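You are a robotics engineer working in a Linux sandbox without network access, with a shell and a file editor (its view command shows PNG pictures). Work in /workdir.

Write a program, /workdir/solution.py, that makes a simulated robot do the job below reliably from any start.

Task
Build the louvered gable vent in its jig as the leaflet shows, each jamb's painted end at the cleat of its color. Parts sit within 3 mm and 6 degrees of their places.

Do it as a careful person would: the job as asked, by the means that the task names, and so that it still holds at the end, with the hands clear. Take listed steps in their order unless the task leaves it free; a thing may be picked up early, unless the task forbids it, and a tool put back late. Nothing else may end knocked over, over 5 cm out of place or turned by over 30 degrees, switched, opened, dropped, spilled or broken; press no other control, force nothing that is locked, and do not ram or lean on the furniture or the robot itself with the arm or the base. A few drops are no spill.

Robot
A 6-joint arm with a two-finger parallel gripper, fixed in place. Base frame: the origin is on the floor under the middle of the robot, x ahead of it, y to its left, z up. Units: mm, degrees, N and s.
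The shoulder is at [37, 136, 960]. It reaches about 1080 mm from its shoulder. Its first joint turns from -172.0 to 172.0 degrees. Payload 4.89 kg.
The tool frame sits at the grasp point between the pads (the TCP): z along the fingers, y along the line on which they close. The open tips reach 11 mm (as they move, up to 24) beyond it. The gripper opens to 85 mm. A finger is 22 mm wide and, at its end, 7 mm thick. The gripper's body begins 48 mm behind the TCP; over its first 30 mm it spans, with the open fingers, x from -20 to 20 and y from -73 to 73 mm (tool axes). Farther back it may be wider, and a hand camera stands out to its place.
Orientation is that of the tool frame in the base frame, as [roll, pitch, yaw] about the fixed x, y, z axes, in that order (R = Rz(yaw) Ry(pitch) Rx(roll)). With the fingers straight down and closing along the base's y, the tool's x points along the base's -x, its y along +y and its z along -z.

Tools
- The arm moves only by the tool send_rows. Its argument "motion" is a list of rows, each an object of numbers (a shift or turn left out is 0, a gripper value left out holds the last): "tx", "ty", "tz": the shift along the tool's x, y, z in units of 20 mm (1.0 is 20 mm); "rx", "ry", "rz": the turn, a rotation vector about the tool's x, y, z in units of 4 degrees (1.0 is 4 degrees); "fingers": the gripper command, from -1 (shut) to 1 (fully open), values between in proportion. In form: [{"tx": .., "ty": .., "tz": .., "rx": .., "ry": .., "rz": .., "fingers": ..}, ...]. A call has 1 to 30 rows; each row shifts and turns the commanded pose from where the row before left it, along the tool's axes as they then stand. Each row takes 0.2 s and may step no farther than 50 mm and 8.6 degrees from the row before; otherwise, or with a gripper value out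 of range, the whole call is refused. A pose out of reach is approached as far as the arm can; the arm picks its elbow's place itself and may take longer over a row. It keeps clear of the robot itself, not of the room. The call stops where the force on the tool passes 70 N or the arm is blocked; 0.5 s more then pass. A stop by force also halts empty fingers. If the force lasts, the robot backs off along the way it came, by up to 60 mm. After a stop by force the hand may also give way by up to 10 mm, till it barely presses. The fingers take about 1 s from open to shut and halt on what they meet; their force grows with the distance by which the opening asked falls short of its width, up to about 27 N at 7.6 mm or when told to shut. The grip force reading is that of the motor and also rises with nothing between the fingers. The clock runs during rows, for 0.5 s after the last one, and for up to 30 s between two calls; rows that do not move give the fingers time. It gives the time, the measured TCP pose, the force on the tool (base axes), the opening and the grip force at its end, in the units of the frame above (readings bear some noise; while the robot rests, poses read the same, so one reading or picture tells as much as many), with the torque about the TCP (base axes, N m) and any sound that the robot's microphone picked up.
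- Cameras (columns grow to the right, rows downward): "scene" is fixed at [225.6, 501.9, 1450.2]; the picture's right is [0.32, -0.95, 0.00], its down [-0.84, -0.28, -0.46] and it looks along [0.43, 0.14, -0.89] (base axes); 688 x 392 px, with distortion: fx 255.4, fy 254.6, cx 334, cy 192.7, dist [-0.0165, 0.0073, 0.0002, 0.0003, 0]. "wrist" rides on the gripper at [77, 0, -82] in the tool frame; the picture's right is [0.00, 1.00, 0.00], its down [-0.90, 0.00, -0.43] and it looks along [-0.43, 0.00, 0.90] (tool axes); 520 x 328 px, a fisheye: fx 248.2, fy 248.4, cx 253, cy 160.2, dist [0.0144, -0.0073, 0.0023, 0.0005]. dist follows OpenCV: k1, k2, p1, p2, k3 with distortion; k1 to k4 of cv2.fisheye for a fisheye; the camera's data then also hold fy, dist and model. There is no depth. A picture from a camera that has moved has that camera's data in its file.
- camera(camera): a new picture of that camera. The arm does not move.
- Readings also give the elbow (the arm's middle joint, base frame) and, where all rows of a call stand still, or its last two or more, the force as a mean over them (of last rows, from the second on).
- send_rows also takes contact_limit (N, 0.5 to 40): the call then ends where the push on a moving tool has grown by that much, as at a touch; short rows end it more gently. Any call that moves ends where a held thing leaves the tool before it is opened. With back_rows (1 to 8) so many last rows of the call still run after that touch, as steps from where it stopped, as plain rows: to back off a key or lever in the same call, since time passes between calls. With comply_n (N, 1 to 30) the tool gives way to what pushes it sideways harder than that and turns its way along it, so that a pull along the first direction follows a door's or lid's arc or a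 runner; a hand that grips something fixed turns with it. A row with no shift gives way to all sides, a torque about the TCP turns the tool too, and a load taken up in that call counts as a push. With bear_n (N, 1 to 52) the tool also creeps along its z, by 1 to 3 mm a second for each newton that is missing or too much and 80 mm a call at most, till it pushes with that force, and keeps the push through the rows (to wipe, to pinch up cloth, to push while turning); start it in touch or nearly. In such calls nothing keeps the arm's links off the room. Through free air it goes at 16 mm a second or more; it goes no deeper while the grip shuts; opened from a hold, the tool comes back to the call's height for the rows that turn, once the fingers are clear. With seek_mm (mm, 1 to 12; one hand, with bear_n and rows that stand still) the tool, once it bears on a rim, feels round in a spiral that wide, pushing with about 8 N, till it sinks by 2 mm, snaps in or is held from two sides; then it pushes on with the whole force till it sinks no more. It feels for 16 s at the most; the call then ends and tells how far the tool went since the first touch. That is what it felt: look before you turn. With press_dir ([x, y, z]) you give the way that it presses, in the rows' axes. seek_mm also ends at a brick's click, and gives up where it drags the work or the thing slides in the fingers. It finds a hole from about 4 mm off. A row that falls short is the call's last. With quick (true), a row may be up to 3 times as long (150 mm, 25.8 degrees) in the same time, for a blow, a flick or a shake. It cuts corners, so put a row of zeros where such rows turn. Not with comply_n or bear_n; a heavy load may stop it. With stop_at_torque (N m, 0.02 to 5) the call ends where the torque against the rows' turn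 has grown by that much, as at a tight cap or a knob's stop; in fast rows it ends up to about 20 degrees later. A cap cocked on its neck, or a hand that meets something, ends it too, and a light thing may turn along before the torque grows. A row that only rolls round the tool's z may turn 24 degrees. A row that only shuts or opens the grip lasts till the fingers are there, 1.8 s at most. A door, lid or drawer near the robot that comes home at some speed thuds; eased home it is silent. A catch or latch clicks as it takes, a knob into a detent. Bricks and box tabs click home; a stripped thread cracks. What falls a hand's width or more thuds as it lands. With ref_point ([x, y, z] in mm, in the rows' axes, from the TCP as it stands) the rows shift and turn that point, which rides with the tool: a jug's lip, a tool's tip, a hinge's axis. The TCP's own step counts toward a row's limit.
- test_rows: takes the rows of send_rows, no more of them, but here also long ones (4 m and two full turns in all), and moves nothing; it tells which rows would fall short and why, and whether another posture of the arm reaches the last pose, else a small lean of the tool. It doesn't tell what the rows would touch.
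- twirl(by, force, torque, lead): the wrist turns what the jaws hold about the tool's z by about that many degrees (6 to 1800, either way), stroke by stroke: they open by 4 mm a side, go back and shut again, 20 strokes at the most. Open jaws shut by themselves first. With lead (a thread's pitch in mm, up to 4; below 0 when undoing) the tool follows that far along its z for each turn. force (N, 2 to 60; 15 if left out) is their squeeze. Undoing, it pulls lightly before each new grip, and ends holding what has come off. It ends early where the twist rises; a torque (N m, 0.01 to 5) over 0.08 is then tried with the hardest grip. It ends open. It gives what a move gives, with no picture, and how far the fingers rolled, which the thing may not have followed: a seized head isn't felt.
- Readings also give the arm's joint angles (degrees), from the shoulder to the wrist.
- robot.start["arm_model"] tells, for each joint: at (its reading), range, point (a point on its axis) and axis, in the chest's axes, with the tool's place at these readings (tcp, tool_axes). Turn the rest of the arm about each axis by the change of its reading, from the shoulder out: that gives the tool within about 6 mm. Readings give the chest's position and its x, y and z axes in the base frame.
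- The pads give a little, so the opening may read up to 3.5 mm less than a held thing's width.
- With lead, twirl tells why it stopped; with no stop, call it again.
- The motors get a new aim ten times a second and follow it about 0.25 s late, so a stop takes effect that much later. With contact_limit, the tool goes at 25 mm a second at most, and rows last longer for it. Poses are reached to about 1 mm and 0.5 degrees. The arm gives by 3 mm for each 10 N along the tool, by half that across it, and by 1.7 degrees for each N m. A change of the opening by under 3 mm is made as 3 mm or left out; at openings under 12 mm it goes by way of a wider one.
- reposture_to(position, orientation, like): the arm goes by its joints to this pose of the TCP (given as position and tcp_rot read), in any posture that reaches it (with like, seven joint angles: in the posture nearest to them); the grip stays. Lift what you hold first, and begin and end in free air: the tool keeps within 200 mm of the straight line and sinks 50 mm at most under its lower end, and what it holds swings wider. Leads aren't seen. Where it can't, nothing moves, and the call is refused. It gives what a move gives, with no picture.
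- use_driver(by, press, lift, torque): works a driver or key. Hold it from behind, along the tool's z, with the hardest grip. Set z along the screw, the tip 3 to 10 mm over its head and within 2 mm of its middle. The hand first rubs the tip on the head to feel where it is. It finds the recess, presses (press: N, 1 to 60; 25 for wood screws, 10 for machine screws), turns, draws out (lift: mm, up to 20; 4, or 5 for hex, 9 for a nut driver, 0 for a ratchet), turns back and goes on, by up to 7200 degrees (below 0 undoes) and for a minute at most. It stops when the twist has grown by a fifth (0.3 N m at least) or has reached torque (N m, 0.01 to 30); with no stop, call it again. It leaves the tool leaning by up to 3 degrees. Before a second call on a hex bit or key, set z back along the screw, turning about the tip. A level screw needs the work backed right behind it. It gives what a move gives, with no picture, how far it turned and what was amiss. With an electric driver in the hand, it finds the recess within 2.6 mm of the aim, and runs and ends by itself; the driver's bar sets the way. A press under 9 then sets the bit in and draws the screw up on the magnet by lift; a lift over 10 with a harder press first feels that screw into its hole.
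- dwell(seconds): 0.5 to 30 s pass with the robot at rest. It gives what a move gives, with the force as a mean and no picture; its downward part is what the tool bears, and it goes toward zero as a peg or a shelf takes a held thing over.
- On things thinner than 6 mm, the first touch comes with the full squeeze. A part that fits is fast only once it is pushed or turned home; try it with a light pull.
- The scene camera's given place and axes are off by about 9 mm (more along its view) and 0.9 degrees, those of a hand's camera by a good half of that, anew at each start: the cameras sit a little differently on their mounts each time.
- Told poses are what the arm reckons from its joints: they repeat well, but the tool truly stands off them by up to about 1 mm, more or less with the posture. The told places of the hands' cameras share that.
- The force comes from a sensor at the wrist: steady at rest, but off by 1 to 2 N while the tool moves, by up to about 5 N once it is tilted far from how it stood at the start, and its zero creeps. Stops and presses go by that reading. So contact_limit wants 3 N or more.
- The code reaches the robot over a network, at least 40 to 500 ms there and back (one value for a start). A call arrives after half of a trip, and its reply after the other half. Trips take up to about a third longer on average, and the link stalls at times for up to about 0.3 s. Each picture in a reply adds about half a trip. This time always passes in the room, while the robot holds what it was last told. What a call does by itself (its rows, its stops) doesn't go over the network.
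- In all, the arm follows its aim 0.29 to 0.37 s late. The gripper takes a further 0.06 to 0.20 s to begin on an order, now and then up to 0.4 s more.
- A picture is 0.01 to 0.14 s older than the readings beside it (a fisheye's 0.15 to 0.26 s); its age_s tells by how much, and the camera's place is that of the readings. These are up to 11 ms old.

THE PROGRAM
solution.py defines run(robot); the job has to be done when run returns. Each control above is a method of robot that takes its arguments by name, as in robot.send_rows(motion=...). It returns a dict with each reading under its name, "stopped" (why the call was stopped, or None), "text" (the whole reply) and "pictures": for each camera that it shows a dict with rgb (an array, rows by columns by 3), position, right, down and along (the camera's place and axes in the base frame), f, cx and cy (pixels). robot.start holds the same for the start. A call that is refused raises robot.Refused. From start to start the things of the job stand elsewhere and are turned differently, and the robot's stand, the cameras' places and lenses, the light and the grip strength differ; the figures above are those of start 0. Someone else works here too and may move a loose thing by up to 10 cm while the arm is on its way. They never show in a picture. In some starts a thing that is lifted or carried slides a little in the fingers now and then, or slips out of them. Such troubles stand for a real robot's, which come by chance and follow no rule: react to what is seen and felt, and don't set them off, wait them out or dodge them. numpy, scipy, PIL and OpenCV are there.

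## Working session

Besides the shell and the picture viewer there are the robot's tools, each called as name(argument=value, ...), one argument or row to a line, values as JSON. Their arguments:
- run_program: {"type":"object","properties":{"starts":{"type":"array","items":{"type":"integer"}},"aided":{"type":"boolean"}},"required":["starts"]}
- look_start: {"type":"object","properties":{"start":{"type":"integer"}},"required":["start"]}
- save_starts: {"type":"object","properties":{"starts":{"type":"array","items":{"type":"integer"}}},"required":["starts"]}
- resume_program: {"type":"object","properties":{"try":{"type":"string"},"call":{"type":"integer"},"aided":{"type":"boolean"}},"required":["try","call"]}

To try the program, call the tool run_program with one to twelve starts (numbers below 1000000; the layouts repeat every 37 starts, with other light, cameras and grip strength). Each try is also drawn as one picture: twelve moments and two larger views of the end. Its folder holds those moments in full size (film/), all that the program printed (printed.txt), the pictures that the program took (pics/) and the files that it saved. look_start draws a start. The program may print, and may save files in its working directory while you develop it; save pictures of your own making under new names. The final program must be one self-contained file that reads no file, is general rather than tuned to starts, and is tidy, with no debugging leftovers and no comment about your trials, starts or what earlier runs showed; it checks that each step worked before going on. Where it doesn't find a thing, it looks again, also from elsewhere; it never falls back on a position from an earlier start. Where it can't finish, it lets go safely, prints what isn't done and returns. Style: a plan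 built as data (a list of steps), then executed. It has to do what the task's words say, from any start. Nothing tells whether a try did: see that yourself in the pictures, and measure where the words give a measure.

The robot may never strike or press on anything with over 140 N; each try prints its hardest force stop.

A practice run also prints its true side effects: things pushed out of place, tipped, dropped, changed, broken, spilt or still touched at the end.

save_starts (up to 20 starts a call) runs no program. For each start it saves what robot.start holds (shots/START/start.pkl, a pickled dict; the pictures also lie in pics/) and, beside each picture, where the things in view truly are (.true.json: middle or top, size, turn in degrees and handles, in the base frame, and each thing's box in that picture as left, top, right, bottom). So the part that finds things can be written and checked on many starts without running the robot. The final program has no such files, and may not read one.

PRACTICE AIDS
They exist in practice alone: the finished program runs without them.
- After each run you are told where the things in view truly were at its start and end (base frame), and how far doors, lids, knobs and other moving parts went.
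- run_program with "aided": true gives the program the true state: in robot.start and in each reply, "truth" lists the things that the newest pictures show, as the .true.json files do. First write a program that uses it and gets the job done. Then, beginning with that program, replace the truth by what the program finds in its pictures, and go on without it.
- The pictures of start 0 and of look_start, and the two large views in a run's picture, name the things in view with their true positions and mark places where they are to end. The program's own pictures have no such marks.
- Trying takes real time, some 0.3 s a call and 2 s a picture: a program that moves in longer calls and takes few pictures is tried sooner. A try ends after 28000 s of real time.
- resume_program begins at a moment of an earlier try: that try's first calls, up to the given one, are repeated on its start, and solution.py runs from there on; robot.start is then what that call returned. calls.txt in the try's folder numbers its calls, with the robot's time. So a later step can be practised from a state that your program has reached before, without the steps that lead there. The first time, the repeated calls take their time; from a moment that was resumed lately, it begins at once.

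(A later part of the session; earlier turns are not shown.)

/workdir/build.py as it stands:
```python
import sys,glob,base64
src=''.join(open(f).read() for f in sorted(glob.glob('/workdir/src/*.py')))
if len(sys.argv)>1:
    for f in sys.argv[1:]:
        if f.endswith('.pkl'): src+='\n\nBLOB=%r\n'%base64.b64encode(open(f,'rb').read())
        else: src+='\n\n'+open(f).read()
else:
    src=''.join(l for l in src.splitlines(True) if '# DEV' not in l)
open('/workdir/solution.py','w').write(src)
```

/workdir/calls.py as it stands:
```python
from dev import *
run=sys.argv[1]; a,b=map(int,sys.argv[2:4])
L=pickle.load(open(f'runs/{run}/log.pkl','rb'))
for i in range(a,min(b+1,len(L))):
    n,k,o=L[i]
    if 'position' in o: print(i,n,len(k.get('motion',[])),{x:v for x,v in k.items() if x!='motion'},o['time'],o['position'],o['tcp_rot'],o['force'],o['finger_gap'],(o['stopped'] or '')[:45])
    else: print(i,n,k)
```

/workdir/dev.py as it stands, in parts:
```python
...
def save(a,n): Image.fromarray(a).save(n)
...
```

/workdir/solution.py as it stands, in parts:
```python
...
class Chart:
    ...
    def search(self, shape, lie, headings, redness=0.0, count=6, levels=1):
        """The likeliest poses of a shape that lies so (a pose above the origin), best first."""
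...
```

```bash
cd /workdir && sed -n 381,750p src/e_job.py
```

```text
        arm.learn_sag()
        early = (  # DEV
        arm.press(self.tool_for(raised(laid, -1)), 4)
        )  # DEV
        self.mind_grip()
        arm.grip(grasp.width + 12)
        self.give_up(laid if self.faces_robot(laid) else laid @ turned(X, 180))
        arm.move(raised(arm.aim, 70), step=12, opening=grasp.width + 12)
        picture, others = arm.look(), [t for t in self.things if t is not bar]
        guesses = [Thing(bar.kind, bar.at @ pose(X * shift)) for shift in (0, -5, 5)]
        shares = [fit([picture], [([guess], ON_LEDGE)], others)[guess][0] for guess in guesses]
        bar.at = guesses[np.argmax(np.add(shares, (0.02, 0, 0)))].at
        note('   laid', early, shares, gap_between(laid, bar.at)[0], true_gap(bar), call())  # DEV

    def shoves(self, bar):
        """Free ways (start and end of the shut hand) to push a bar from behind or to drag it by its top."""
        outward = (bar.at[:3, 3] - self.arm.hub) * (1, 1, 0)
        faces = np.vstack([np.diag(SIZES[bar.kind] / side) for side in (2, -2)]) @ bar.at[:3, :3].T
        for face in sorted((f for f in faces if abs(unit(f)[2]) < 0.7), key=lambda f: -unit(f) @ outward):
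            way = -unit(face * (1, 1, 0))
            moved = Thing(bar.kind, pose(way * SHOVE) @ bar.at)
            if (any(overlap(moved, t, 0.1) for t in self.things if t is not bar)
                    or carry(inverse(self.jig.at), moved.at[:3, 3])[1] < CLEATS_Y):
                continue
            tips = pose(bar.at[:3, 3] + face, Z * np.degrees(np.arctan2(outward[1], outward[0]))) @ DOWN
            for behind, tilt in itertools.product((30, -20), range(0, 61, 10)):
                tool = self.arm.unwound(tips @ turned(Y, tilt) @ pose(-Z * finger_reach(0)))
                start = pose(Z * 8 * sin(tilt) - way * behind) @ tool
                end = pose(way * (SHOVE + max(behind - 10, 0))) @ start
                if all(self.arm.reaches(t) and self.has_room(t, 0, bar) for t in (raised(start, 30), start, end)):
                    yield start, end

    def shove(self, bar):
        """Pushes a bar that is hemmed in or too far away by a little."""
        start, end = next(self.shoves(bar), (None, None))
        if start is None:
            raise Trouble(f'the {bar.kind} cannot be reached')
        self.travel(raised(start, 30), 0)
        self.arm.learn_sag()
        short = self.arm.press(start, 4, step=5)
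        rest = (  # DEV
        self.arm.press(raised(end, short - 1 if short > 2 else 0), 6, step=5)
        )  # DEV
        note('   shove', short, rest, self.arm.force, call())  # DEV

    def hold_after(self, tool, hold):
        """A part's hold, given that the tool stands where it does and not quite at the pose meant."""
        shift, turn = gap_between(tool, self.arm.at)
        return inverse(pose(shift * (1, 0, 1), turn * Y)) @ hold

    def in_hand(self, picture, kind, hold):
        """How well a gripped part shows, and how much higher than its hold says."""
        part = Thing(kind, picture.tool @ hold)
        for reach in (8, 4):
            share = fit([picture], [([part], [2, 2, 6, 2, 2, 0.3] if kind == 'frame' else SLIDING)], (), reach)[part][0]
        between_pads = carry(inverse(hold), Z * 15)
        return share, (carry(part.at, between_pads) - carry(picture.tool, Z * 15))[2]

    def is_holding(self):
        return self.held is not None and abs(self.arm.opening - self.source[1].width) < 2

    def mind_grip(self):
        if not self.is_holding():
            raise Trouble(f'the {self.held.kind} has left the fingers')

    def tool_for(self, part):
        return self.arm.leaned(part @ inverse(self.hold), carry(part, -Z * SIZES[self.held.kind] / 2))

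    def set_back(self):
        """Returns the held part to where it was taken from."""
        arm = self.arm
        place, grasp = self.source
        if norm((grasp.lifting(place, 30) - arm.aim)[:3, 3]) > 5:
            self.travel(grasp.lifting(place, 60))
        arm.press(grasp.lifting(place, -1), 6)
        arm.grip(grasp.opening)
        self.give_up(place)

    def give_up(self, place):
        """Counts the held part as loose again, to be looked for at this place."""
        self.held.at = place
        self.loose.append(self.held)
        self.held = None

    # ------------------------------------------------------------ placing

    def settle(self, rest):
        """Rests the held part on a level support, grips it anew if it has slid, and looks how it sits."""
        arm, part = self.arm, self.held
        self.travel(self.tool_for(raised(rest, 40)))
        self.mind_grip()
        arm.learn_sag()
        early = arm.press(self.tool_for(raised(rest, -15)), 4) - 15
        note(' settle', early, arm.force)  # DEV
        if early < -12:
            raise Trouble(f'the {part.kind} found nothing to rest on')
        if abs(early) > 1.5:
            arm.grip(self.source[1].width + 6)
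            arm.move(self.tool_for(rest), step=4)
            arm.grip(0)
        self.mind_grip()
        part.at = arm.at @ self.hold_after(self.tool_for(rest), self.hold)
        was, jig = part.at, self.jig.at  # DEV
        if part.kind == 'frame':
            f = (  # DEV
            fit([arm.look()], [([part], FRAME_IN_HAND)], self.things, reach=8)
            )  # DEV
        else:
            f = (  # DEV
            self.look_at_jig(([part], IN_HAND))
            )  # DEV
        self.hold = inverse(arm.at) @ part.at
        note(' check', f[part], gap_between(was, part.at), 'jig', gap_between(jig, self.jig.at)[0], true_gap(part), call())  # DEV

    def look_at_jig(self, *groups):
        """Fits the jig, the parts in it and these groups to a new picture."""
        groups = [*groups, ([self.jig] + self.placed, DRIFT), *(([t], IN_JIG) for t in self.placed)]
        return fit([self.arm.look()], groups, self.things, reach=8)

    def ends_off(self):
        """How far the ends of the held part are from where they are meant to be, in its own axes."""
        ends = np.outer([-0.5, 0.5], X * SIZES[self.held.kind])
        return carry(inverse(self.arm.aim @ self.hold) @ self.arm.at @ self.hold, ends) - ends

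    def bring(self, part):
        """Lifts the held part off its support and brings it to a pose in free air, as exactly as the arm can."""
        arm, tool = self.arm, self.tool_for(part)
        arm.move(raised(arm.aim, 18), step=6)
        if arm.move(self.tool_for(raised(part, 10)), step=5, contact_limit=6):
            raise Trouble(f'the {self.held.kind} met something on its way')
        for attempt in range(6):
            arm.learn_sag(0.7)
            if attempt:
                arm.move(raised(tool, 5) @ turned(Z, (-1) ** attempt), rest=0)
            arm.move(tool, step=3)
            if np.abs(self.ends_off() * (0.7, 1, 0.7)).max() < 0.6:
                break
        note('   bring', attempt, np.abs(self.ends_off()).max())  # DEV
        self.mind_grip()

    def feel(self, tag, part):  # DEV
        ends = np.outer([-0.5, 0.5], X * SIZES[self.held.kind])  # DEV
        R = self.jig.at[:3, :3].T  # DEV
        miss, force = carry(inverse(part) @ self.arm.at @ self.hold, ends) - ends, R @ self.arm.reading['force']  # DEV
        if np.abs(miss).max() > 1.3 or norm(force) > 2.5: note(' ', tag, miss, force, R @ self.arm.reading['ft_torque'])  # DEV

    def lower(self, seat, enough, nudge=(0, 0, 0)):
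        """Pushes the held part down to its seat, or so near that a pat does the rest. If it sticks, it is nudged."""
        def push(place, force):
            return self.arm.press(self.tool_for(raised(place, -force / 3)), force, step=3.5) - force / 3

        high = push(seat, 8)
        note('   lower', high, self.arm.force)  # DEV
        if high > 2:
            self.arm.move(pose(nudge + Z) @ self.arm.aim)
            high = push(pose(nudge) @ seat, 16)
            note('   lower2', high, self.arm.force)  # DEV
        if high > enough:
            raise Trouble(f'the {self.held.kind} does not go down')

    def press_home(self, spot, way):
        """Presses on a spot with the shut fingers, against the given way. Returns how far it stands out."""
        arm = self.arm
        tool = arm.unwound(pose(spot + Z * finger_reach(0), Z * (heading(arm.aim @ turned(Z, 90)) + 90)) @ DOWN)
        start, end = (arm.leaned(pose(way * off) @ tool, spot + way * off) for off in (25 if way[2] > 0.95 else 60, -8))
        arm.move(arm.drawn_in(raised(start, max(0, (arm.aim - start)[2, 3])), 3), start, opening=0, step=20, rest=5)
        arm.learn_sag()
        for force in (5, 15):
            proud = arm.press(end, force, step=3.5, enough=9.5) - 8
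            note('   pat', proud, arm.force)  # DEV
            if proud < 1.5:
                break
        arm.rise(30, step=15)
        return proud

    def confirm(self, part, home):
        """Counts a part as placed if a pat and a picture tell that it is home."""
        arm, way = self.arm, home[:3, 2]
        proud = [self.press_home(spot, way) for spot in carry(home, PATS[part.kind])]
        if min(proud) < -6 or max(proud) > 3.5:
            raise Trouble(f'the {part.kind} is not home')
        part.at = home
        self.loose.remove(part)
        self.placed.append(part)
        arm.move(arm.drawn_in(raised(arm.aim, 30)), opening=FULL_OPENING, rest=5)
        share = self.look_at_jig()[part][0]
        if share < HOME_SEEN:
            self.travel(arm.inward(raised(arm.aim, 50), 80))
            share = self.look_at_jig()[part][0]
        note(' placed', (share,), gap_between(self.jig.at, part.at)[0], true_gap(part), call())  # DEV
        if share < HOME_SEEN:
            self.loose.append(self.placed.pop())
            raise Trouble(f'the {part.kind} does not show in its place')

    def slot(self, y):
        """The pose midway between the jambs' tops, this far along them."""
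        red, blue = (carry(t.at, (y, 0, JAMB_SIZE[2] / 2)) for t in self.placed[:2])
        return pose((red + blue) / 2, Z * np.degrees(np.arctan2(*(blue - red)[1::-1])))

    def enter(self, y, depth, roll):
        """Sets the held bar upright into both grooves, one end after the other."""
        arm = self.arm
        upright = pose(Z * SIZES[self.held.kind][2] / 2)
        self.settle(self.slot(TEETH_Y[int(y > 0)]) @ upright)
        side = np.sign(arm.at[:3, 0] @ self.jig.at[:3, 0])

        def bar(x, z, roll):
            return self.slot(y) @ pose((side * x, 0, z), Y * side * roll) @ upright

        self.bring(bar(-2.5, 4 + 100 * sin(roll), roll))
        free = arm.force
        for part in (bar(-2.5, 0, roll), bar(2, 0, roll), bar(2, -depth, 0), bar(0, -depth, 0)):
            arm.move(self.tool_for(part), step=2)
            self.feel('enter', part)  # DEV
        if (arm.force - free)[2] > 5 or self.ends_off()[:, 2].max() > 1.5:
            raise Trouble(f'the {self.held.kind} missed a groove')

    # ------------------------------------------------------------ the steps

    def jamb_seat(self, x):
        return self.jig.at @ pose((x, 0, JAMB_SIZE[2] / 2), Z * 90)

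    def put_jamb(self, x):
        self.settle(raised(self.jamb_seat(x / 2), JIG_PANEL))
        seat = self.jamb_seat(x)
        self.bring(raised(seat, 20))
        self.lower(seat, 6, nudge=1.2 * np.sign(x) * self.jig.at[:3, 0])
        self.arm.grip(JAMB_SIZE[1] + 16)

    def rail_seat(self, y):
        return self.slot(y) @ pose(-Z * RAIL_SIZE / 2)

    def put_rail(self, y):
        self.enter(y, 4, 2.0)
        self.lower(self.rail_seat(y), 4)
        self.arm.grip(RAIL_SIZE[1] + 12)

    def slat_mouth(self, y):
        return self.slot(y) @ pose(Z * SLAT_SIZE / 2)

    def put_slat(self, y):
        """Leans the slat over the mouth's edge and lets it slide down its grooves."""
        arm = self.arm
        self.enter(y - 0.1, 2.5, 1.6)
        edge = self.slot(y) @ pose(-Y * MOUTH / 2)

        def tool(lean):
            return self.tool_for(edge @ turned(X, -lean) @ pose((0, 4.4, SLAT_SIZE[2] / 2 - 4.3)))

        lean = max([0] + [a for a in range(2, 23, 2)
                          if arm.reaches(tool(a + 4)) and self.has_room(tool(a + 4), 30, self.held)])
        free = arm.force
        arm.send([tool(a) for a in np.linspace(0, lean, 2 + lean // 3)], rest=1)
        self.feel('lean %d' % lean, tool(lean) @ self.hold)  # DEV
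        if norm(arm.force - free) > 8:
            raise Trouble('the slat does not lean into its grooves')
        arm.grip(13)
        away = edge[:3, :3] @ (0, cos(lean), -sin(lean)) * (11 + 24 * tan(22 - lean))
        arm.send([pose(away * share) @ arm.aim for share in np.linspace(0, 1, 5)], np.linspace(13, 30, 5), rest=3)

    def frame_seat(self, y):
        return self.slot(y) @ pose(Z * FRAME_SIZE / 2)

    def put_frame(self, y):
        arm = self.arm
        self.settle(raised(self.frame_seat(y - 14), DOWEL_HEIGHT))
        seat = self.frame_seat(y)
        self.bring(raised(seat, DOWEL_HEIGHT + 6))
        high = (  # DEV
        arm.press(self.tool_for(seat), 6, step=2)
        )  # DEV
        note('   lower', high, arm.force)  # DEV
        arm.grip(FRAME_BAR + 14)

    # ------------------------------------------------------------ carrying on

    def home(self, step):
        return step.seat(self, step.at) @ (SLIDE if step.kind == 'slat' else np.eye(4))

    def attempt(self, step, wary):
        if self.missing() and self.surveys_in_vain < len(VIEW_SHIFTS) and not self.held:
            raise Doubt(f'a {self.missing()[0]} is not to be seen')
        if step.kind != 'rail' and not self.held:
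            self.slide_stand(np.zeros(3), wary)
        seat = step.seat(self, step.at)
        part = self.held or self.next_part(step.kind, seat)
        if not self.held and lies_at(part, self.home(step)):
            self.travel(self.arm.drawn_in(raised(pose(part.at[:3, 3], Z * heading(self.jig.at)) @ DOWN, 100)))
        else:
            if not self.held:
                self.pick(part, seat, wary)
            step.put(self, step.at)
            self.give_up(self.home(step))
            self.arm.rise(45, step=10)
        self.confirm(part, self.home(step))

    def carry_out(self, step):
        """Tries a step till it has worked. After every third failure it begins afresh."""
        doubts, self.blocked = 0, []
        self.lost = [t for t in self.lost if t.kind in self.missing()]
        for attempt in range(ATTEMPTS):
            try:
                if attempt:
                    self.get_clear(keep=attempt % 3 > 0)
                if attempt and not self.held:
                    self.survey(Thing(step.kind, self.home(step)))
                snap(self, call()[1:])  # DEV
                return self.attempt(step, wary=doubts < 2)
            except Trouble as trouble:
                print(f'{step.name}: {trouble}')
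                note('TROUBLE', str(trouble), call(), self.arm.opening); self.arm.look(); self.arm.look('scene')  # DEV
                doubts = doubts + 1 if isinstance(trouble, Doubt) else 0
        raise Trouble(f'given up after {ATTEMPTS} attempts')

    def get_clear(self, keep):
        """Takes the hand away from the work. A part that it still holds is kept or else put back."""
        arm = self.arm
        arm.command = pose(arm.sag) @ arm.at
        if self.is_holding():
            arm.move(arm.drawn_in(raised(arm.aim, 60)), step=8)
            if keep and self.source[1].up[2]:
                return
            self.set_back()
        elif self.held:
            self.give_up(arm.at @ self.hold)
        arm.grip(arm.opening + 8)
        with contextlib.suppress(Trouble):
            arm.move(arm.drawn_in(arm.aim @ pose(-Z * 45)), step=10)

    def retire(self):
        """Leaves the empty hand well above the bench, on the robot's side of the jig."""
        self.get_clear(keep=False)
        if self.jig:
            self.travel(self.arm.inward(raised(self.arm.aim, 60), 150), FULL_OPENING)


# ---------------------------------------------------------------- the plan

Step = collections.namedtuple('Step', 'name kind seat put at')

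PLAN = [
    Step('red tipped jamb', 'red jamb', Job.jamb_seat, Job.put_jamb, -JAMB_X),
    Step('blue tipped jamb', 'blue jamb', Job.jamb_seat, Job.put_jamb, JAMB_X),
    Step('rail at the painted ends', 'rail', Job.rail_seat, Job.put_rail, -RAIL_Y),
    Step('rail at the bare ends', 'rail', Job.rail_seat, Job.put_rail, RAIL_Y),
    Step('first slat', 'slat', Job.slat_mouth, Job.put_slat, MOUTHS_Y[0]),
    Step('second slat', 'slat', Job.slat_mouth, Job.put_slat, MOUTHS_Y[1]),
    Step('third slat', 'slat', Job.slat_mouth, Job.put_slat, MOUTHS_Y[2]),
    Step('fourth slat', 'slat', Job.slat_mouth, Job.put_slat, MOUTHS_Y[3]),
    Step('face frame', 'frame', Job.frame_seat, Job.put_frame, 0.0),
]


def run(robot):
    job = Job(robot, [step.kind for step in PLAN])
    try:
        job.get_bearings()
        for step in PLAN:
            job.carry_out(step)
    except Trouble as trouble:
        print(f'Stopped: {trouble}.')
    try:
        job.retire()
    except Trouble as trouble:
        print(f'The hand could not be taken clear: {trouble}.')
    left = [step.name for step in PLAN[len(job.placed):]]
    print('Not done: ' + ', '.join(left) + '.' if left else 'The vent is built.')
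```

```bash
cd /workdir && cat nt.sh; ls runs | tail -14; cut -c1-200 runs/036_start177/notes.txt | head -90; cat runs/036_start177/printed.txt | tail -20
```

```text
#!/bin/sh
# only the recovery episodes that had a second trouble
for r in "$@"; do echo "== $r"; awk '/^TROUBLE/{n++} {b=b"\n"$0} /^ placed/{if(n>1)print b; else if(n==1) ok++; n=0;b=""} END{if(n>0)print b; print ok" clean recoveries"}' runs/$r/notes.txt | grep -v "^$\|touch\|bring\|^ check\|   pat\|   end\|row 1: the held thing left\|   found .* True\|   lower\|^joints allow\|^: \[\|^bearings" | sed 's/(0.00 0.00 0.00) //;s/out of reach, approached as far as the arm can: row [0-9]* //;s/; the commanded pose is now the measured one//' | cut -c1-190 | head -${N:-16}; done
035_start35
035_start8
036_start171
036_start172
036_start173
036_start174
036_start175
036_start176
036_start177
036_start178
036_start179
036_start180
036_start182
036_start183
   found rail 0.70 True
bearings 1.73 9 ((2.47 -1.96 7.82) (0.49 0.32 -0.33)) (510.6 520.8 751.8)
pick red jamb 13.2 (0.00 0.00 0.00) 0.77 #27
   end 1.22 True
   lifted 0.82 0.11 18.0
    touch 15.2 (-0.30 0.50 0.00)
 settle 0.23 (0.30 0.90 0.30)
 check (0.54 30.3) ((-0.27 0.00 0.05) (-0.02 0.02 -0.06)) jig (-0.20 0.83 0.68)  #37
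   bring 0 0.35
   lower -2.25 (-0.10 0.90 -0.40)
   pat -1.74 (0.10 0.60 0.60)
 placed (0.79) (-101.6 -0.30 28.0)  #48
pick blue jamb 13.2 (0.00 0.00 0.00) 0.93 #51
   end 1.22 True
   lifted 0.76 0.41 18.0
TROUBLE the arm stopped in row 14: the held thing left the tool; the commanded pose is now the measured one #58 0.00
   found blue jamb 0.83 False
survey () ((blue jamb at (548.9 488.4 786.1) head 49 pitch -0 roll -0 )) #87
pick blue jamb 13.2 (0.00 0.00 0.00) 0.92 #90
   end 2.27 True
   lifted 0.78 -0.00 18.0
    touch 15.1 (0.20 1.20 -0.20)
 settle 0.10 (0.30 0.60 -0.70)
 check (0.70 37.5) ((1.26 -0.33 0.01) (0.02 -0.01 -0.03)) jig (0.11 -0.41 0.20)  #100
   bring 1 0.85
    touch 6.33 (0.20 0.20 0.90)
   lower -0.64 (-3.10 -2.80 4.80)
   pat -1.19 (-0.20 0.50 0.90)
 placed (0.94) (100.8 0.36 28.0)  #114
pick rail 9.40 (0.00 0.00 0.00) 0.84 #117
   end 0.61 True
   lifted 1.00 -0.30 15.0
    touch 16.0 (-0.10 -0.20 0.00)
 settle 1.04 (-0.50 0.60 0.10)
 check (0.72 14.9) ((-0.45 -0.16 0.02) (0.01 -0.01 -0.03)) jig (-0.14 0.19 0.46)  #127
   bring 4 0.57
    touch 34.6 (0.00 0.30 0.60)
   lower 32.0 (-0.40 0.20 1.30)
    touch 37.3 (-0.40 0.10 1.50)
   lower2 32.0 (-0.10 0.10 0.60)
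TROUBLE the rail does not go down #147 15.0
    touch 16.1 (1.70 -1.40 -0.90)
 settle 0.77 (1.70 -1.60 -1.20)
 check (0.36 14.9) ((0.39 0.06 -0.00) (-0.00 0.00 -0.00)) jig (0.24 0.12 -0.16)  #154
   bring 0 0.55
    touch 36.9 (0.30 0.00 -0.60)
   lower 34.2 (0.20 -0.40 0.10)
    touch 39.3 (-0.50 -0.70 2.20)
   lower2 34.0 (-0.50 -0.40 0.10)
TROUBLE the rail does not go down #166 15.0
    touch 14.7 (1.50 -2.00 0.20)
    touch 13.1 (2.10 -1.90 -1.00)
 settle -2.26 (3.00 -2.10 -1.10)
 check (0.44 15.9) ((1.07 -0.29 -0.01) (0.01 0.00 -0.09)) jig (0.06 -0.15 0.39)  #177
   bring 0 0.57
  enter ((0.40 -0.41 3.01) (0.40 -0.04 2.65)) (0.50 -1.68 6.10) (0.05 0.03 -0.01)
  enter ((0.67 0.09 2.48) (0.67 0.11 2.82)) (0.91 -1.08 6.30) (-0.02 -0.03 -0.03)
TROUBLE the rail missed a groove #184 15.0
    touch 20.3 (0.00 0.00 0.80)
   found rail 0.70 True
survey () () #217
pick rail 9.40 (0.00 0.00 0.00) 0.87 #219
   end 0.56 True
   lifted 0.94 0.23 15.3
TROUBLE the arm stopped in row 4: the held thing left the tool; the commanded pose is now the measured one #226 0.00
survey () () #254
pick rail 9.40 (0.00 0.00 0.00) 0.81 #256
   end 0.59 True
   lifted 0.94 -0.67 15.0
    touch 18.1 (-0.20 0.10 0.30)
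 settle 3.04 (0.10 0.50 -0.10)
 check (0.97 15.9) ((-0.61 -0.16 0.01) (0.01 -0.00 0.05)) jig (-0.30 0.08 -0.09)  #269
   bring 0 0.47
   lower -0.11 (-2.60 -1.00 6.00)
   pat -2.04 (-0.20 -0.10 0.50)
 placed (0.79) (0.55 -91.6 31.0)  #284
pick rail 9.40 (0.00 0.00 0.00) 0.80 #286
   end 0.51 True
   lifted 0.94 -1.78 15.3
    touch 16.4 (-0.70 0.70 0.50)
 settle 1.36 (-0.80 0.90 0.40)
 check (0.81 15.9) ((-0.30 -0.43 0.01) (0.02 -0.01 0.01)) jig (-0.46 -0.16 0.24)  #296
   bring 0 0.38
   lower -0.47 (-2.10 0.00 5.20)
   pat -1.89 (-0.80 0.20 0.40)
 placed (0.82) (1.00 92.9 31.0)  #311
pick slat 9.40 (0.00 0.00 0.00) 0.93 #313
   end 0.64 True
   lifted 1.00 -2.79 8.20
    touch 17.2 (0.20 0.10 1.30)
blue tipped jamb: the arm stopped in row 14: the held thing left the tool; the commanded pose is now the measured one
rail at the painted ends: the rail does not go down
rail at the painted ends: the rail does not go down
rail at the painted ends: the rail missed a groove
rail at the painted ends: the arm stopped in row 4: the held thing left the tool; the commanded pose is now the measured one
fourth slat: the arm stopped in row 8: the held thing left the tool; the commanded pose is now the measured one
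The vent is built.
```

View /workdir/start0/pics/000_scene.png

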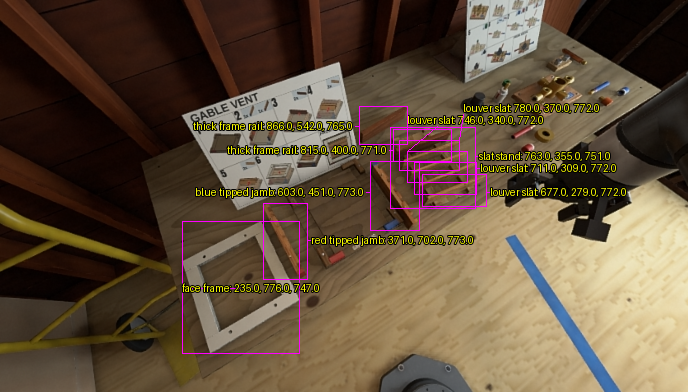

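```bash
cd /workdir && ls runs/036_start177/pics | grep -v json | sed -n 30,75p | tr '\n' ' '; python calls.py 036_start177 124 150 | cut -c1-220
```

```text
090_wrist.png 093_wrist.png 095_wrist.png 097_wrist.png 100_wrist.png 102_wrist.png 104_wrist.png 107_wrist.png 111_wrist.png 115_wrist.png 117_wrist.png 122_wrist.png 138_wrist.png 141_wrist.png 146_wrist.png 148_wrist.png 152_wrist.png 175_wrist.png 176_scene.png 181_wrist.png 195_wrist.png 196_scene.png 205_wrist.png 214_wrist.png 215_scene.png 224_wrist.png 227_wrist.png 229_wrist.png 231_wrist.png 233_wrist.png 235_wrist.png 237_wrist.png 240_wrist.png 242_wrist.png 244_wrist.png 246_wrist.png 248_wrist.png 251_wrist.png 255_wrist.png 257_wrist.png 259_wrist.png 260_scene.png 264_wrist.png 266_wrist.png 268_wrist.png 270_wrist.png 124 send_rows 18 {} 329.4 [515.5, 494.4, 896.8] [-179.9, 0.0, -40.2] [-0.2, -0.3, -1.0] 15.0 
125 send_rows 23 {'contact_limit': 4} 333.7 [515.6, 493.6, 858.7] [-179.9, 0.5, -40.4] [-0.1, -0.2, 0.0] 15.0 stopped in row 18: the force on the tool chan
126 send_rows 8 {'contact_limit': 4} 334.9 [515.6, 493.7, 858.7] [-179.8, 0.3, -40.5] [-0.5, 0.6, 0.1] 15.0 stopped in row 3: the force on the tool chang
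127 camera {'camera': 'wrist'}
128 send_rows 4 {} 336.7 [515.6, 493.7, 877.3] [-179.8, 0.0, -40.4] [-0.5, 0.1, -1.4] 15.0 
129 send_rows 16 {'contact_limit': 6} 340.7 [467.8, 438.0, 875.0] [-180.0, 2.0, -40.4] [0.0, 0.1, -0.7] 15.0 
130 send_rows 5 {} 342.4 [467.6, 438.0, 866.5] [-180.0, 2.0, -40.4] [0.1, 0.0, -0.5] 15.0 
131 send_rows 1 {} 343.4 [467.8, 438.1, 870.9] [-180.0, 2.4, -39.8] [0.0, 0.3, -1.2] 15.0 
132 send_rows 3 {} 344.8 [467.5, 437.9, 865.3] [-180.0, 2.4, -40.7] [-0.5, -0.2, -0.6] 15.0 
133 send_rows 1 {} 345.7 [468.3, 437.2, 870.6] [179.9, 2.4, -41.7] [-0.1, 0.1, -1.2] 15.0 
134 send_rows 3 {} 347.1 [468.1, 437.5, 866.0] [179.9, 2.4, -40.6] [-0.4, 0.3, -0.6] 15.0 
135 send_rows 1 {} 348.1 [467.3, 436.4, 870.8] [179.9, 2.3, -39.6] [0.0, -0.6, -1.2] 15.0 
136 send_rows 3 {} 349.4 [467.6, 436.7, 865.8] [179.9, 2.3, -40.5] [0.3, 0.1, -0.9] 15.0 
137 send_rows 1 {} 350.4 [466.7, 437.5, 871.0] [179.9, 2.3, -41.5] [-0.6, -0.1, -1.0] 15.0 
138 send_rows 3 {} 351.7 [467.3, 437.3, 865.8] [179.9, 2.3, -40.6] [-0.5, 0.6, -1.0] 15.0 
139 send_rows 5 {} 353.5 [467.2, 437.4, 858.1] [179.9, 2.3, -40.6] [-0.5, 0.3, -0.5] 15.0 
140 send_rows 4 {} 355.1 [470.8, 434.6, 858.6] [179.9, 2.2, -40.6] [-0.8, 0.3, -0.1] 15.0 
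141 send_rows 3 {} 356.4 [469.9, 435.4, 856.2] [-180.0, 0.3, -40.6] [-0.5, -0.5, 2.0] 15.0 
142 send_rows 2 {} 357.6 [468.4, 436.8, 855.9] [180.0, 0.1, -40.6] [0.2, -0.4, 0.8] 15.0 
143 send_rows 15 {'contact_limit': 8} 359.6 [468.1, 437.0, 841.2] [180.0, -0.1, -40.6] [0.0, 0.3, 0.6] 15.0 stopped in row 7: the force on the tool chang
144 send_rows 11 {'contact_limit': 8} 360.9 [468.1, 436.9, 841.2] [-179.9, 0.0, -40.7] [-0.4, 0.2, 1.3] 15.0 stopped in row 3: the force on the tool chang
145 send_rows 2 {} 362.0 [468.4, 436.8, 842.0] [180.0, 0.5, -40.7] [-0.1, 0.2, 0.2] 15.0 
146 send_rows 12 {'contact_limit': 16} 363.5 [468.1, 437.0, 841.2] [-179.9, 0.2, -40.6] [-0.4, 0.1, 1.5] 15.0 stopped in row 4: the force on the tool chang
147 send_rows 12 {'contact_limit': 16} 364.9 [468.1, 437.1, 841.2] [-179.9, 0.2, -40.6] [-0.1, 0.1, 0.6] 15.0 stopped in row 4: the force on the tool chang
148 camera {'camera': 'wrist'}
149 camera {'camera': 'scene'}
150 send_rows 9 {} 367.9 [467.9, 436.8, 900.9] [-179.9, 0.1, -40.7] [-0.3, 0.0, -1.0] 15.0 
```

```bash
cd /workdir && python -c "
from PIL import Image
r='runs/036_start177/pics/'
fs=['152_wrist','175_wrist','181_wrist','195_wrist','205_wrist','214_wrist']
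W=Image.new('RGB',(780*2,492*3))
for i,f in enumerate(fs):
    W.paste(Image.open(r+f+'.png').convert('RGB').resize((780,492),Image.LANCZOS),(780*(i%2),492*(i//2)))
W.save('v.png')"
```

```text
(no output)
```

View /workdir/v.png

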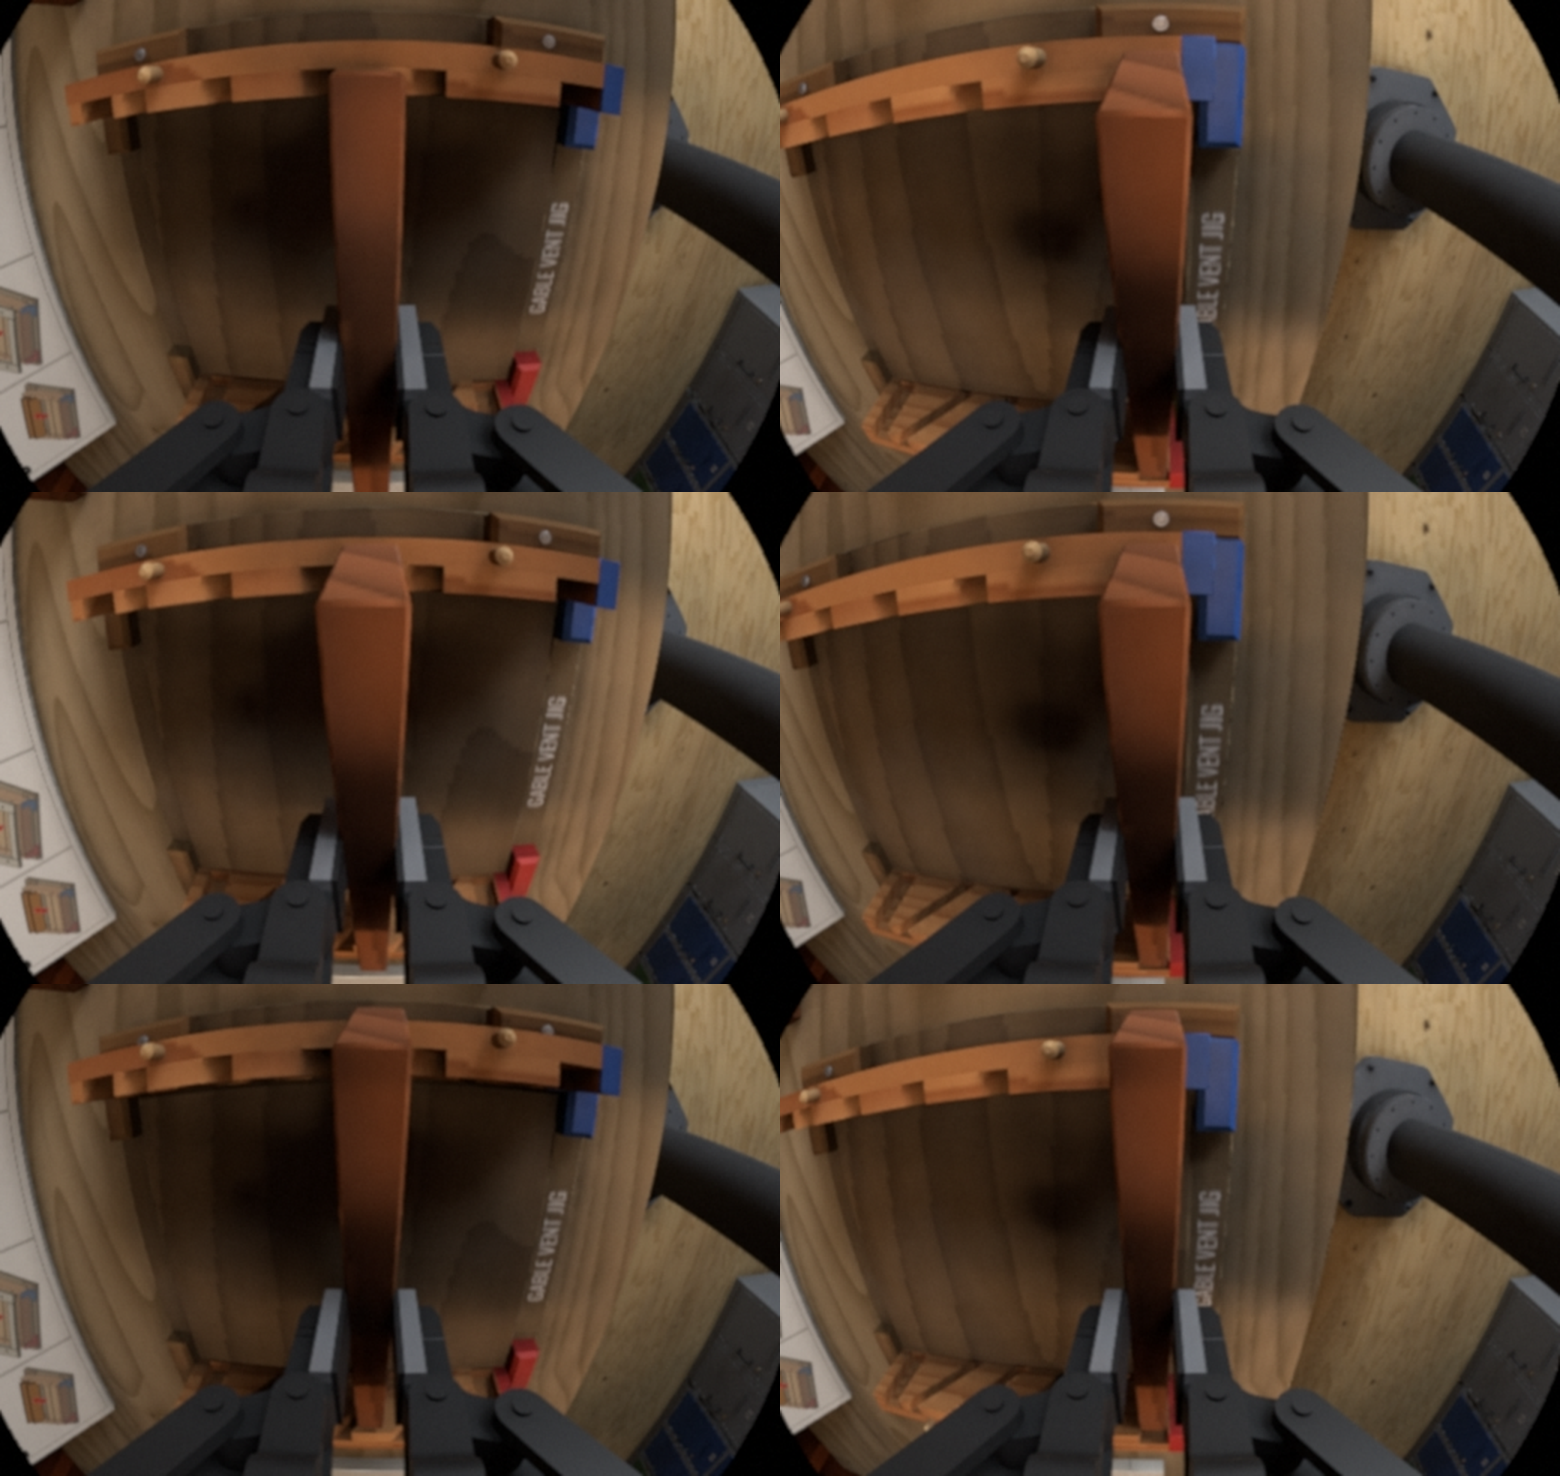

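```bash
cd /workdir && grep -n "TROUBLE" -B6 -A10 runs/036_start171/notes.txt | cut -c1-180 | tail -30; echo ======; grep -n "TROUBLE" -B4 -A6 runs/036_start179/notes.txt | cut -c1-180 | tail -40
cat > lint.py <<'EOF'
import ast,sys,collections,re,builtins
src=open('/workdir/solution.py').read()
tree=ast.parse(src)
loads=collections.Counter()
for n in ast.walk(tree):
    if isinstance(n,ast.Name) and isinstance(n.ctx,ast.Load): loads[n.id]+=1
    if isinstance(n,ast.Attribute) and isinstance(n.ctx,ast.Load): loads[n.attr]+=1
defined=set(dir(builtins))
for n in ast.walk(tree):
    if isinstance(n,(ast.FunctionDef,ast.ClassDef)):
        defined.add(n.name)
        if not loads[n.name] and n.name not in('run','__init__'): print('unused def',n.name)
    if isinstance(n,ast.Name) and isinstance(n.ctx,ast.Store):
        defined.add(n.id)
        if not loads[n.id] and n.id!='_': print('unused name',n.id,n.lineno)
    if isinstance(n,ast.Attribute) and isinstance(n.ctx,ast.Store) and not loads[n.attr]: print('unused attr',n.attr,n.lineno)
    if isinstance(n,ast.arg): defined.add(n.arg)
    if isinstance(n,ast.alias):
        defined.add(n.asname or n.name)
        if not loads[n.asname or n.name]: print('unused import',n.name)
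    if isinstance(n,ast.ExceptHandler) and n.name: defined.add(n.name)
    if isinstance(n,ast.FunctionDef):
        l={m.id for m in ast.walk(n) if isinstance(m,ast.Name) and isinstance(m.ctx,ast.Load)}
        s={m.id for m in ast.walk(n) if isinstance(m,ast.Name) and isinstance(m.ctx,ast.Store)}|{a.arg for a in n.args.args}
        for x in s-l-{'_','self'}: print('unused local',x,'in',n.name)
for n in ast.walk(tree):
    if isinstance(n,ast.Name) and n.id not in defined: print('UNDEFINED',n.id,n.lineno)
for i,l in enumerate(src.splitlines(),1):
    if len(l)>120: print('long',i,len(l),l.strip()[:60])
    if re.search(r'DEV|note\(|snap|truth|open\(|pickle|trial|\bstart \d',l): print('left',i,l)
print(len(src.splitlines()),'lines')
EOF
python build.py && python lint.py
```

```text
77-  enter ((-0.06 0.39 0.19) (-0.06 -0.77 0.55)) (2.43 1.23 0.01) (-0.11 0.12 -0.04)
78-   pat 0.37 (0.60 -0.60 0.70)
79- placed (0.63) (-0.42 52.7 28.5)  #259
80-pick frame 0 (0.00 0.00 0.00) 0.95 #262
81-    touch 11.3 (-0.20 -0.40 1.80)
82-   met ((0.11 -0.35 -11.4) (0.26 0.02 -0.05)) (-0.80 -0.30 4.00) (0.16 0.04 -0.01)
83:TROUBLE the fingers met something on their way to the frame #265 46.5
84-survey () () #293
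85-pick frame 0 (0.00 0.00 0.00) 0.89 #295
86-   lifted 0.85 -0.26 32.1
87-    touch 14.5 (0.20 -1.00 0.20)
88- settle -0.52 (0.50 -1.30 0.00)
89- check (0.85 59.1) ((-0.23 0.30 -0.25) (-0.13 0.08 -0.03)) jig (-0.00 0.00 -0.00)  #306
90-   bring 0 0.52
91-   lower 0.84 (0.10 -0.70 -1.50)
92-   pat -0.64 (0.60 -0.50 1.40)
93-   pat -0.65 (0.50 -0.80 0.80)
======
29-pick rail 9.40 (0.00 0.00 0.00) 0.92 #85
30-   end 0.51 True
31-   lifted 0.82 16.9 14.8
32-    touch 19.0 (1.10 0.60 -0.50)
33:TROUBLE the rail slid too far in the fingers #94 28.8
34-survey () () #122
35-pick rail 9.40 (0.00 0.00 0.00) 0.89 #124
36-   end 0.51 True
37-   lifted 0.84 -0.18 14.8
38-    touch 15.2 (0.20 0.70 0.50)
39- settle 0.12 (0.30 0.60 1.20)
--
90-   bring 2 0.37
91-   pat -0.05 (0.00 0.10 -0.20)
92- placed (0.66) (0.13 52.9 28.6)  #302
93-pick frame 0 (0.00 0.00 0.00) 0.99 #304
94:TROUBLE the fingers did not close on the frame #307 0.00
95-survey () () #335
96-pick frame 0 (0.00 0.00 0.00) 1.00 #337
97-   lifted 0.86 -0.23 31.9
98-    touch 14.9 (-0.50 0.80 -0.60)
99- settle -0.14 (-0.60 0.70 1.20)
100- check (0.83 60.4) ((-0.11 0.26 0.39) (0.02 0.11 0.17)) jig (-0.00 0.00 0.00)  #347
unused local width in end_shows
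long 534 123 pitch = np.arctan2(end @ outward, end[2]) + np.arccos(np.cli
long 774 122 score = sum((0.6 if up < 0 else 1.0) * whole[pad + across:ac
long 811 123 lines = carry(at, block(CLEATS_Y + np.array([-3, 0, 3, -15, 
long 835 121 inner, outer = (picture.pixels(carry(jig, feet[:, None] + ca
long 837 128 total, count = total + (np.clip(step, -0.6, 0.6) * picture.s
long 950 126 return thing.kind in FEET and stands(thing, bench) and thing
long 999 121 chart = Chart(near, pose((*last.at[:2, 3], 0)), (230, 230), 
long 1072 122 (1, -1), (0, 180), (0, 20, -20, 40, -40, 78, -78), {size[1] 
long 1236 121 self.lost = [t for t in before if t.kind in self.missing() a
long 1309 123 roomy = all(self.has_room(raised(standoff, -5), gap, thing) 
long 1337 121 self.slide_stand(STAND_PULL * thing.at[:3, 1] * np.sign(thin
long 1350 125 if wary and grasp.is_from_above(thing.at) and not (share > S
1726 lines
```

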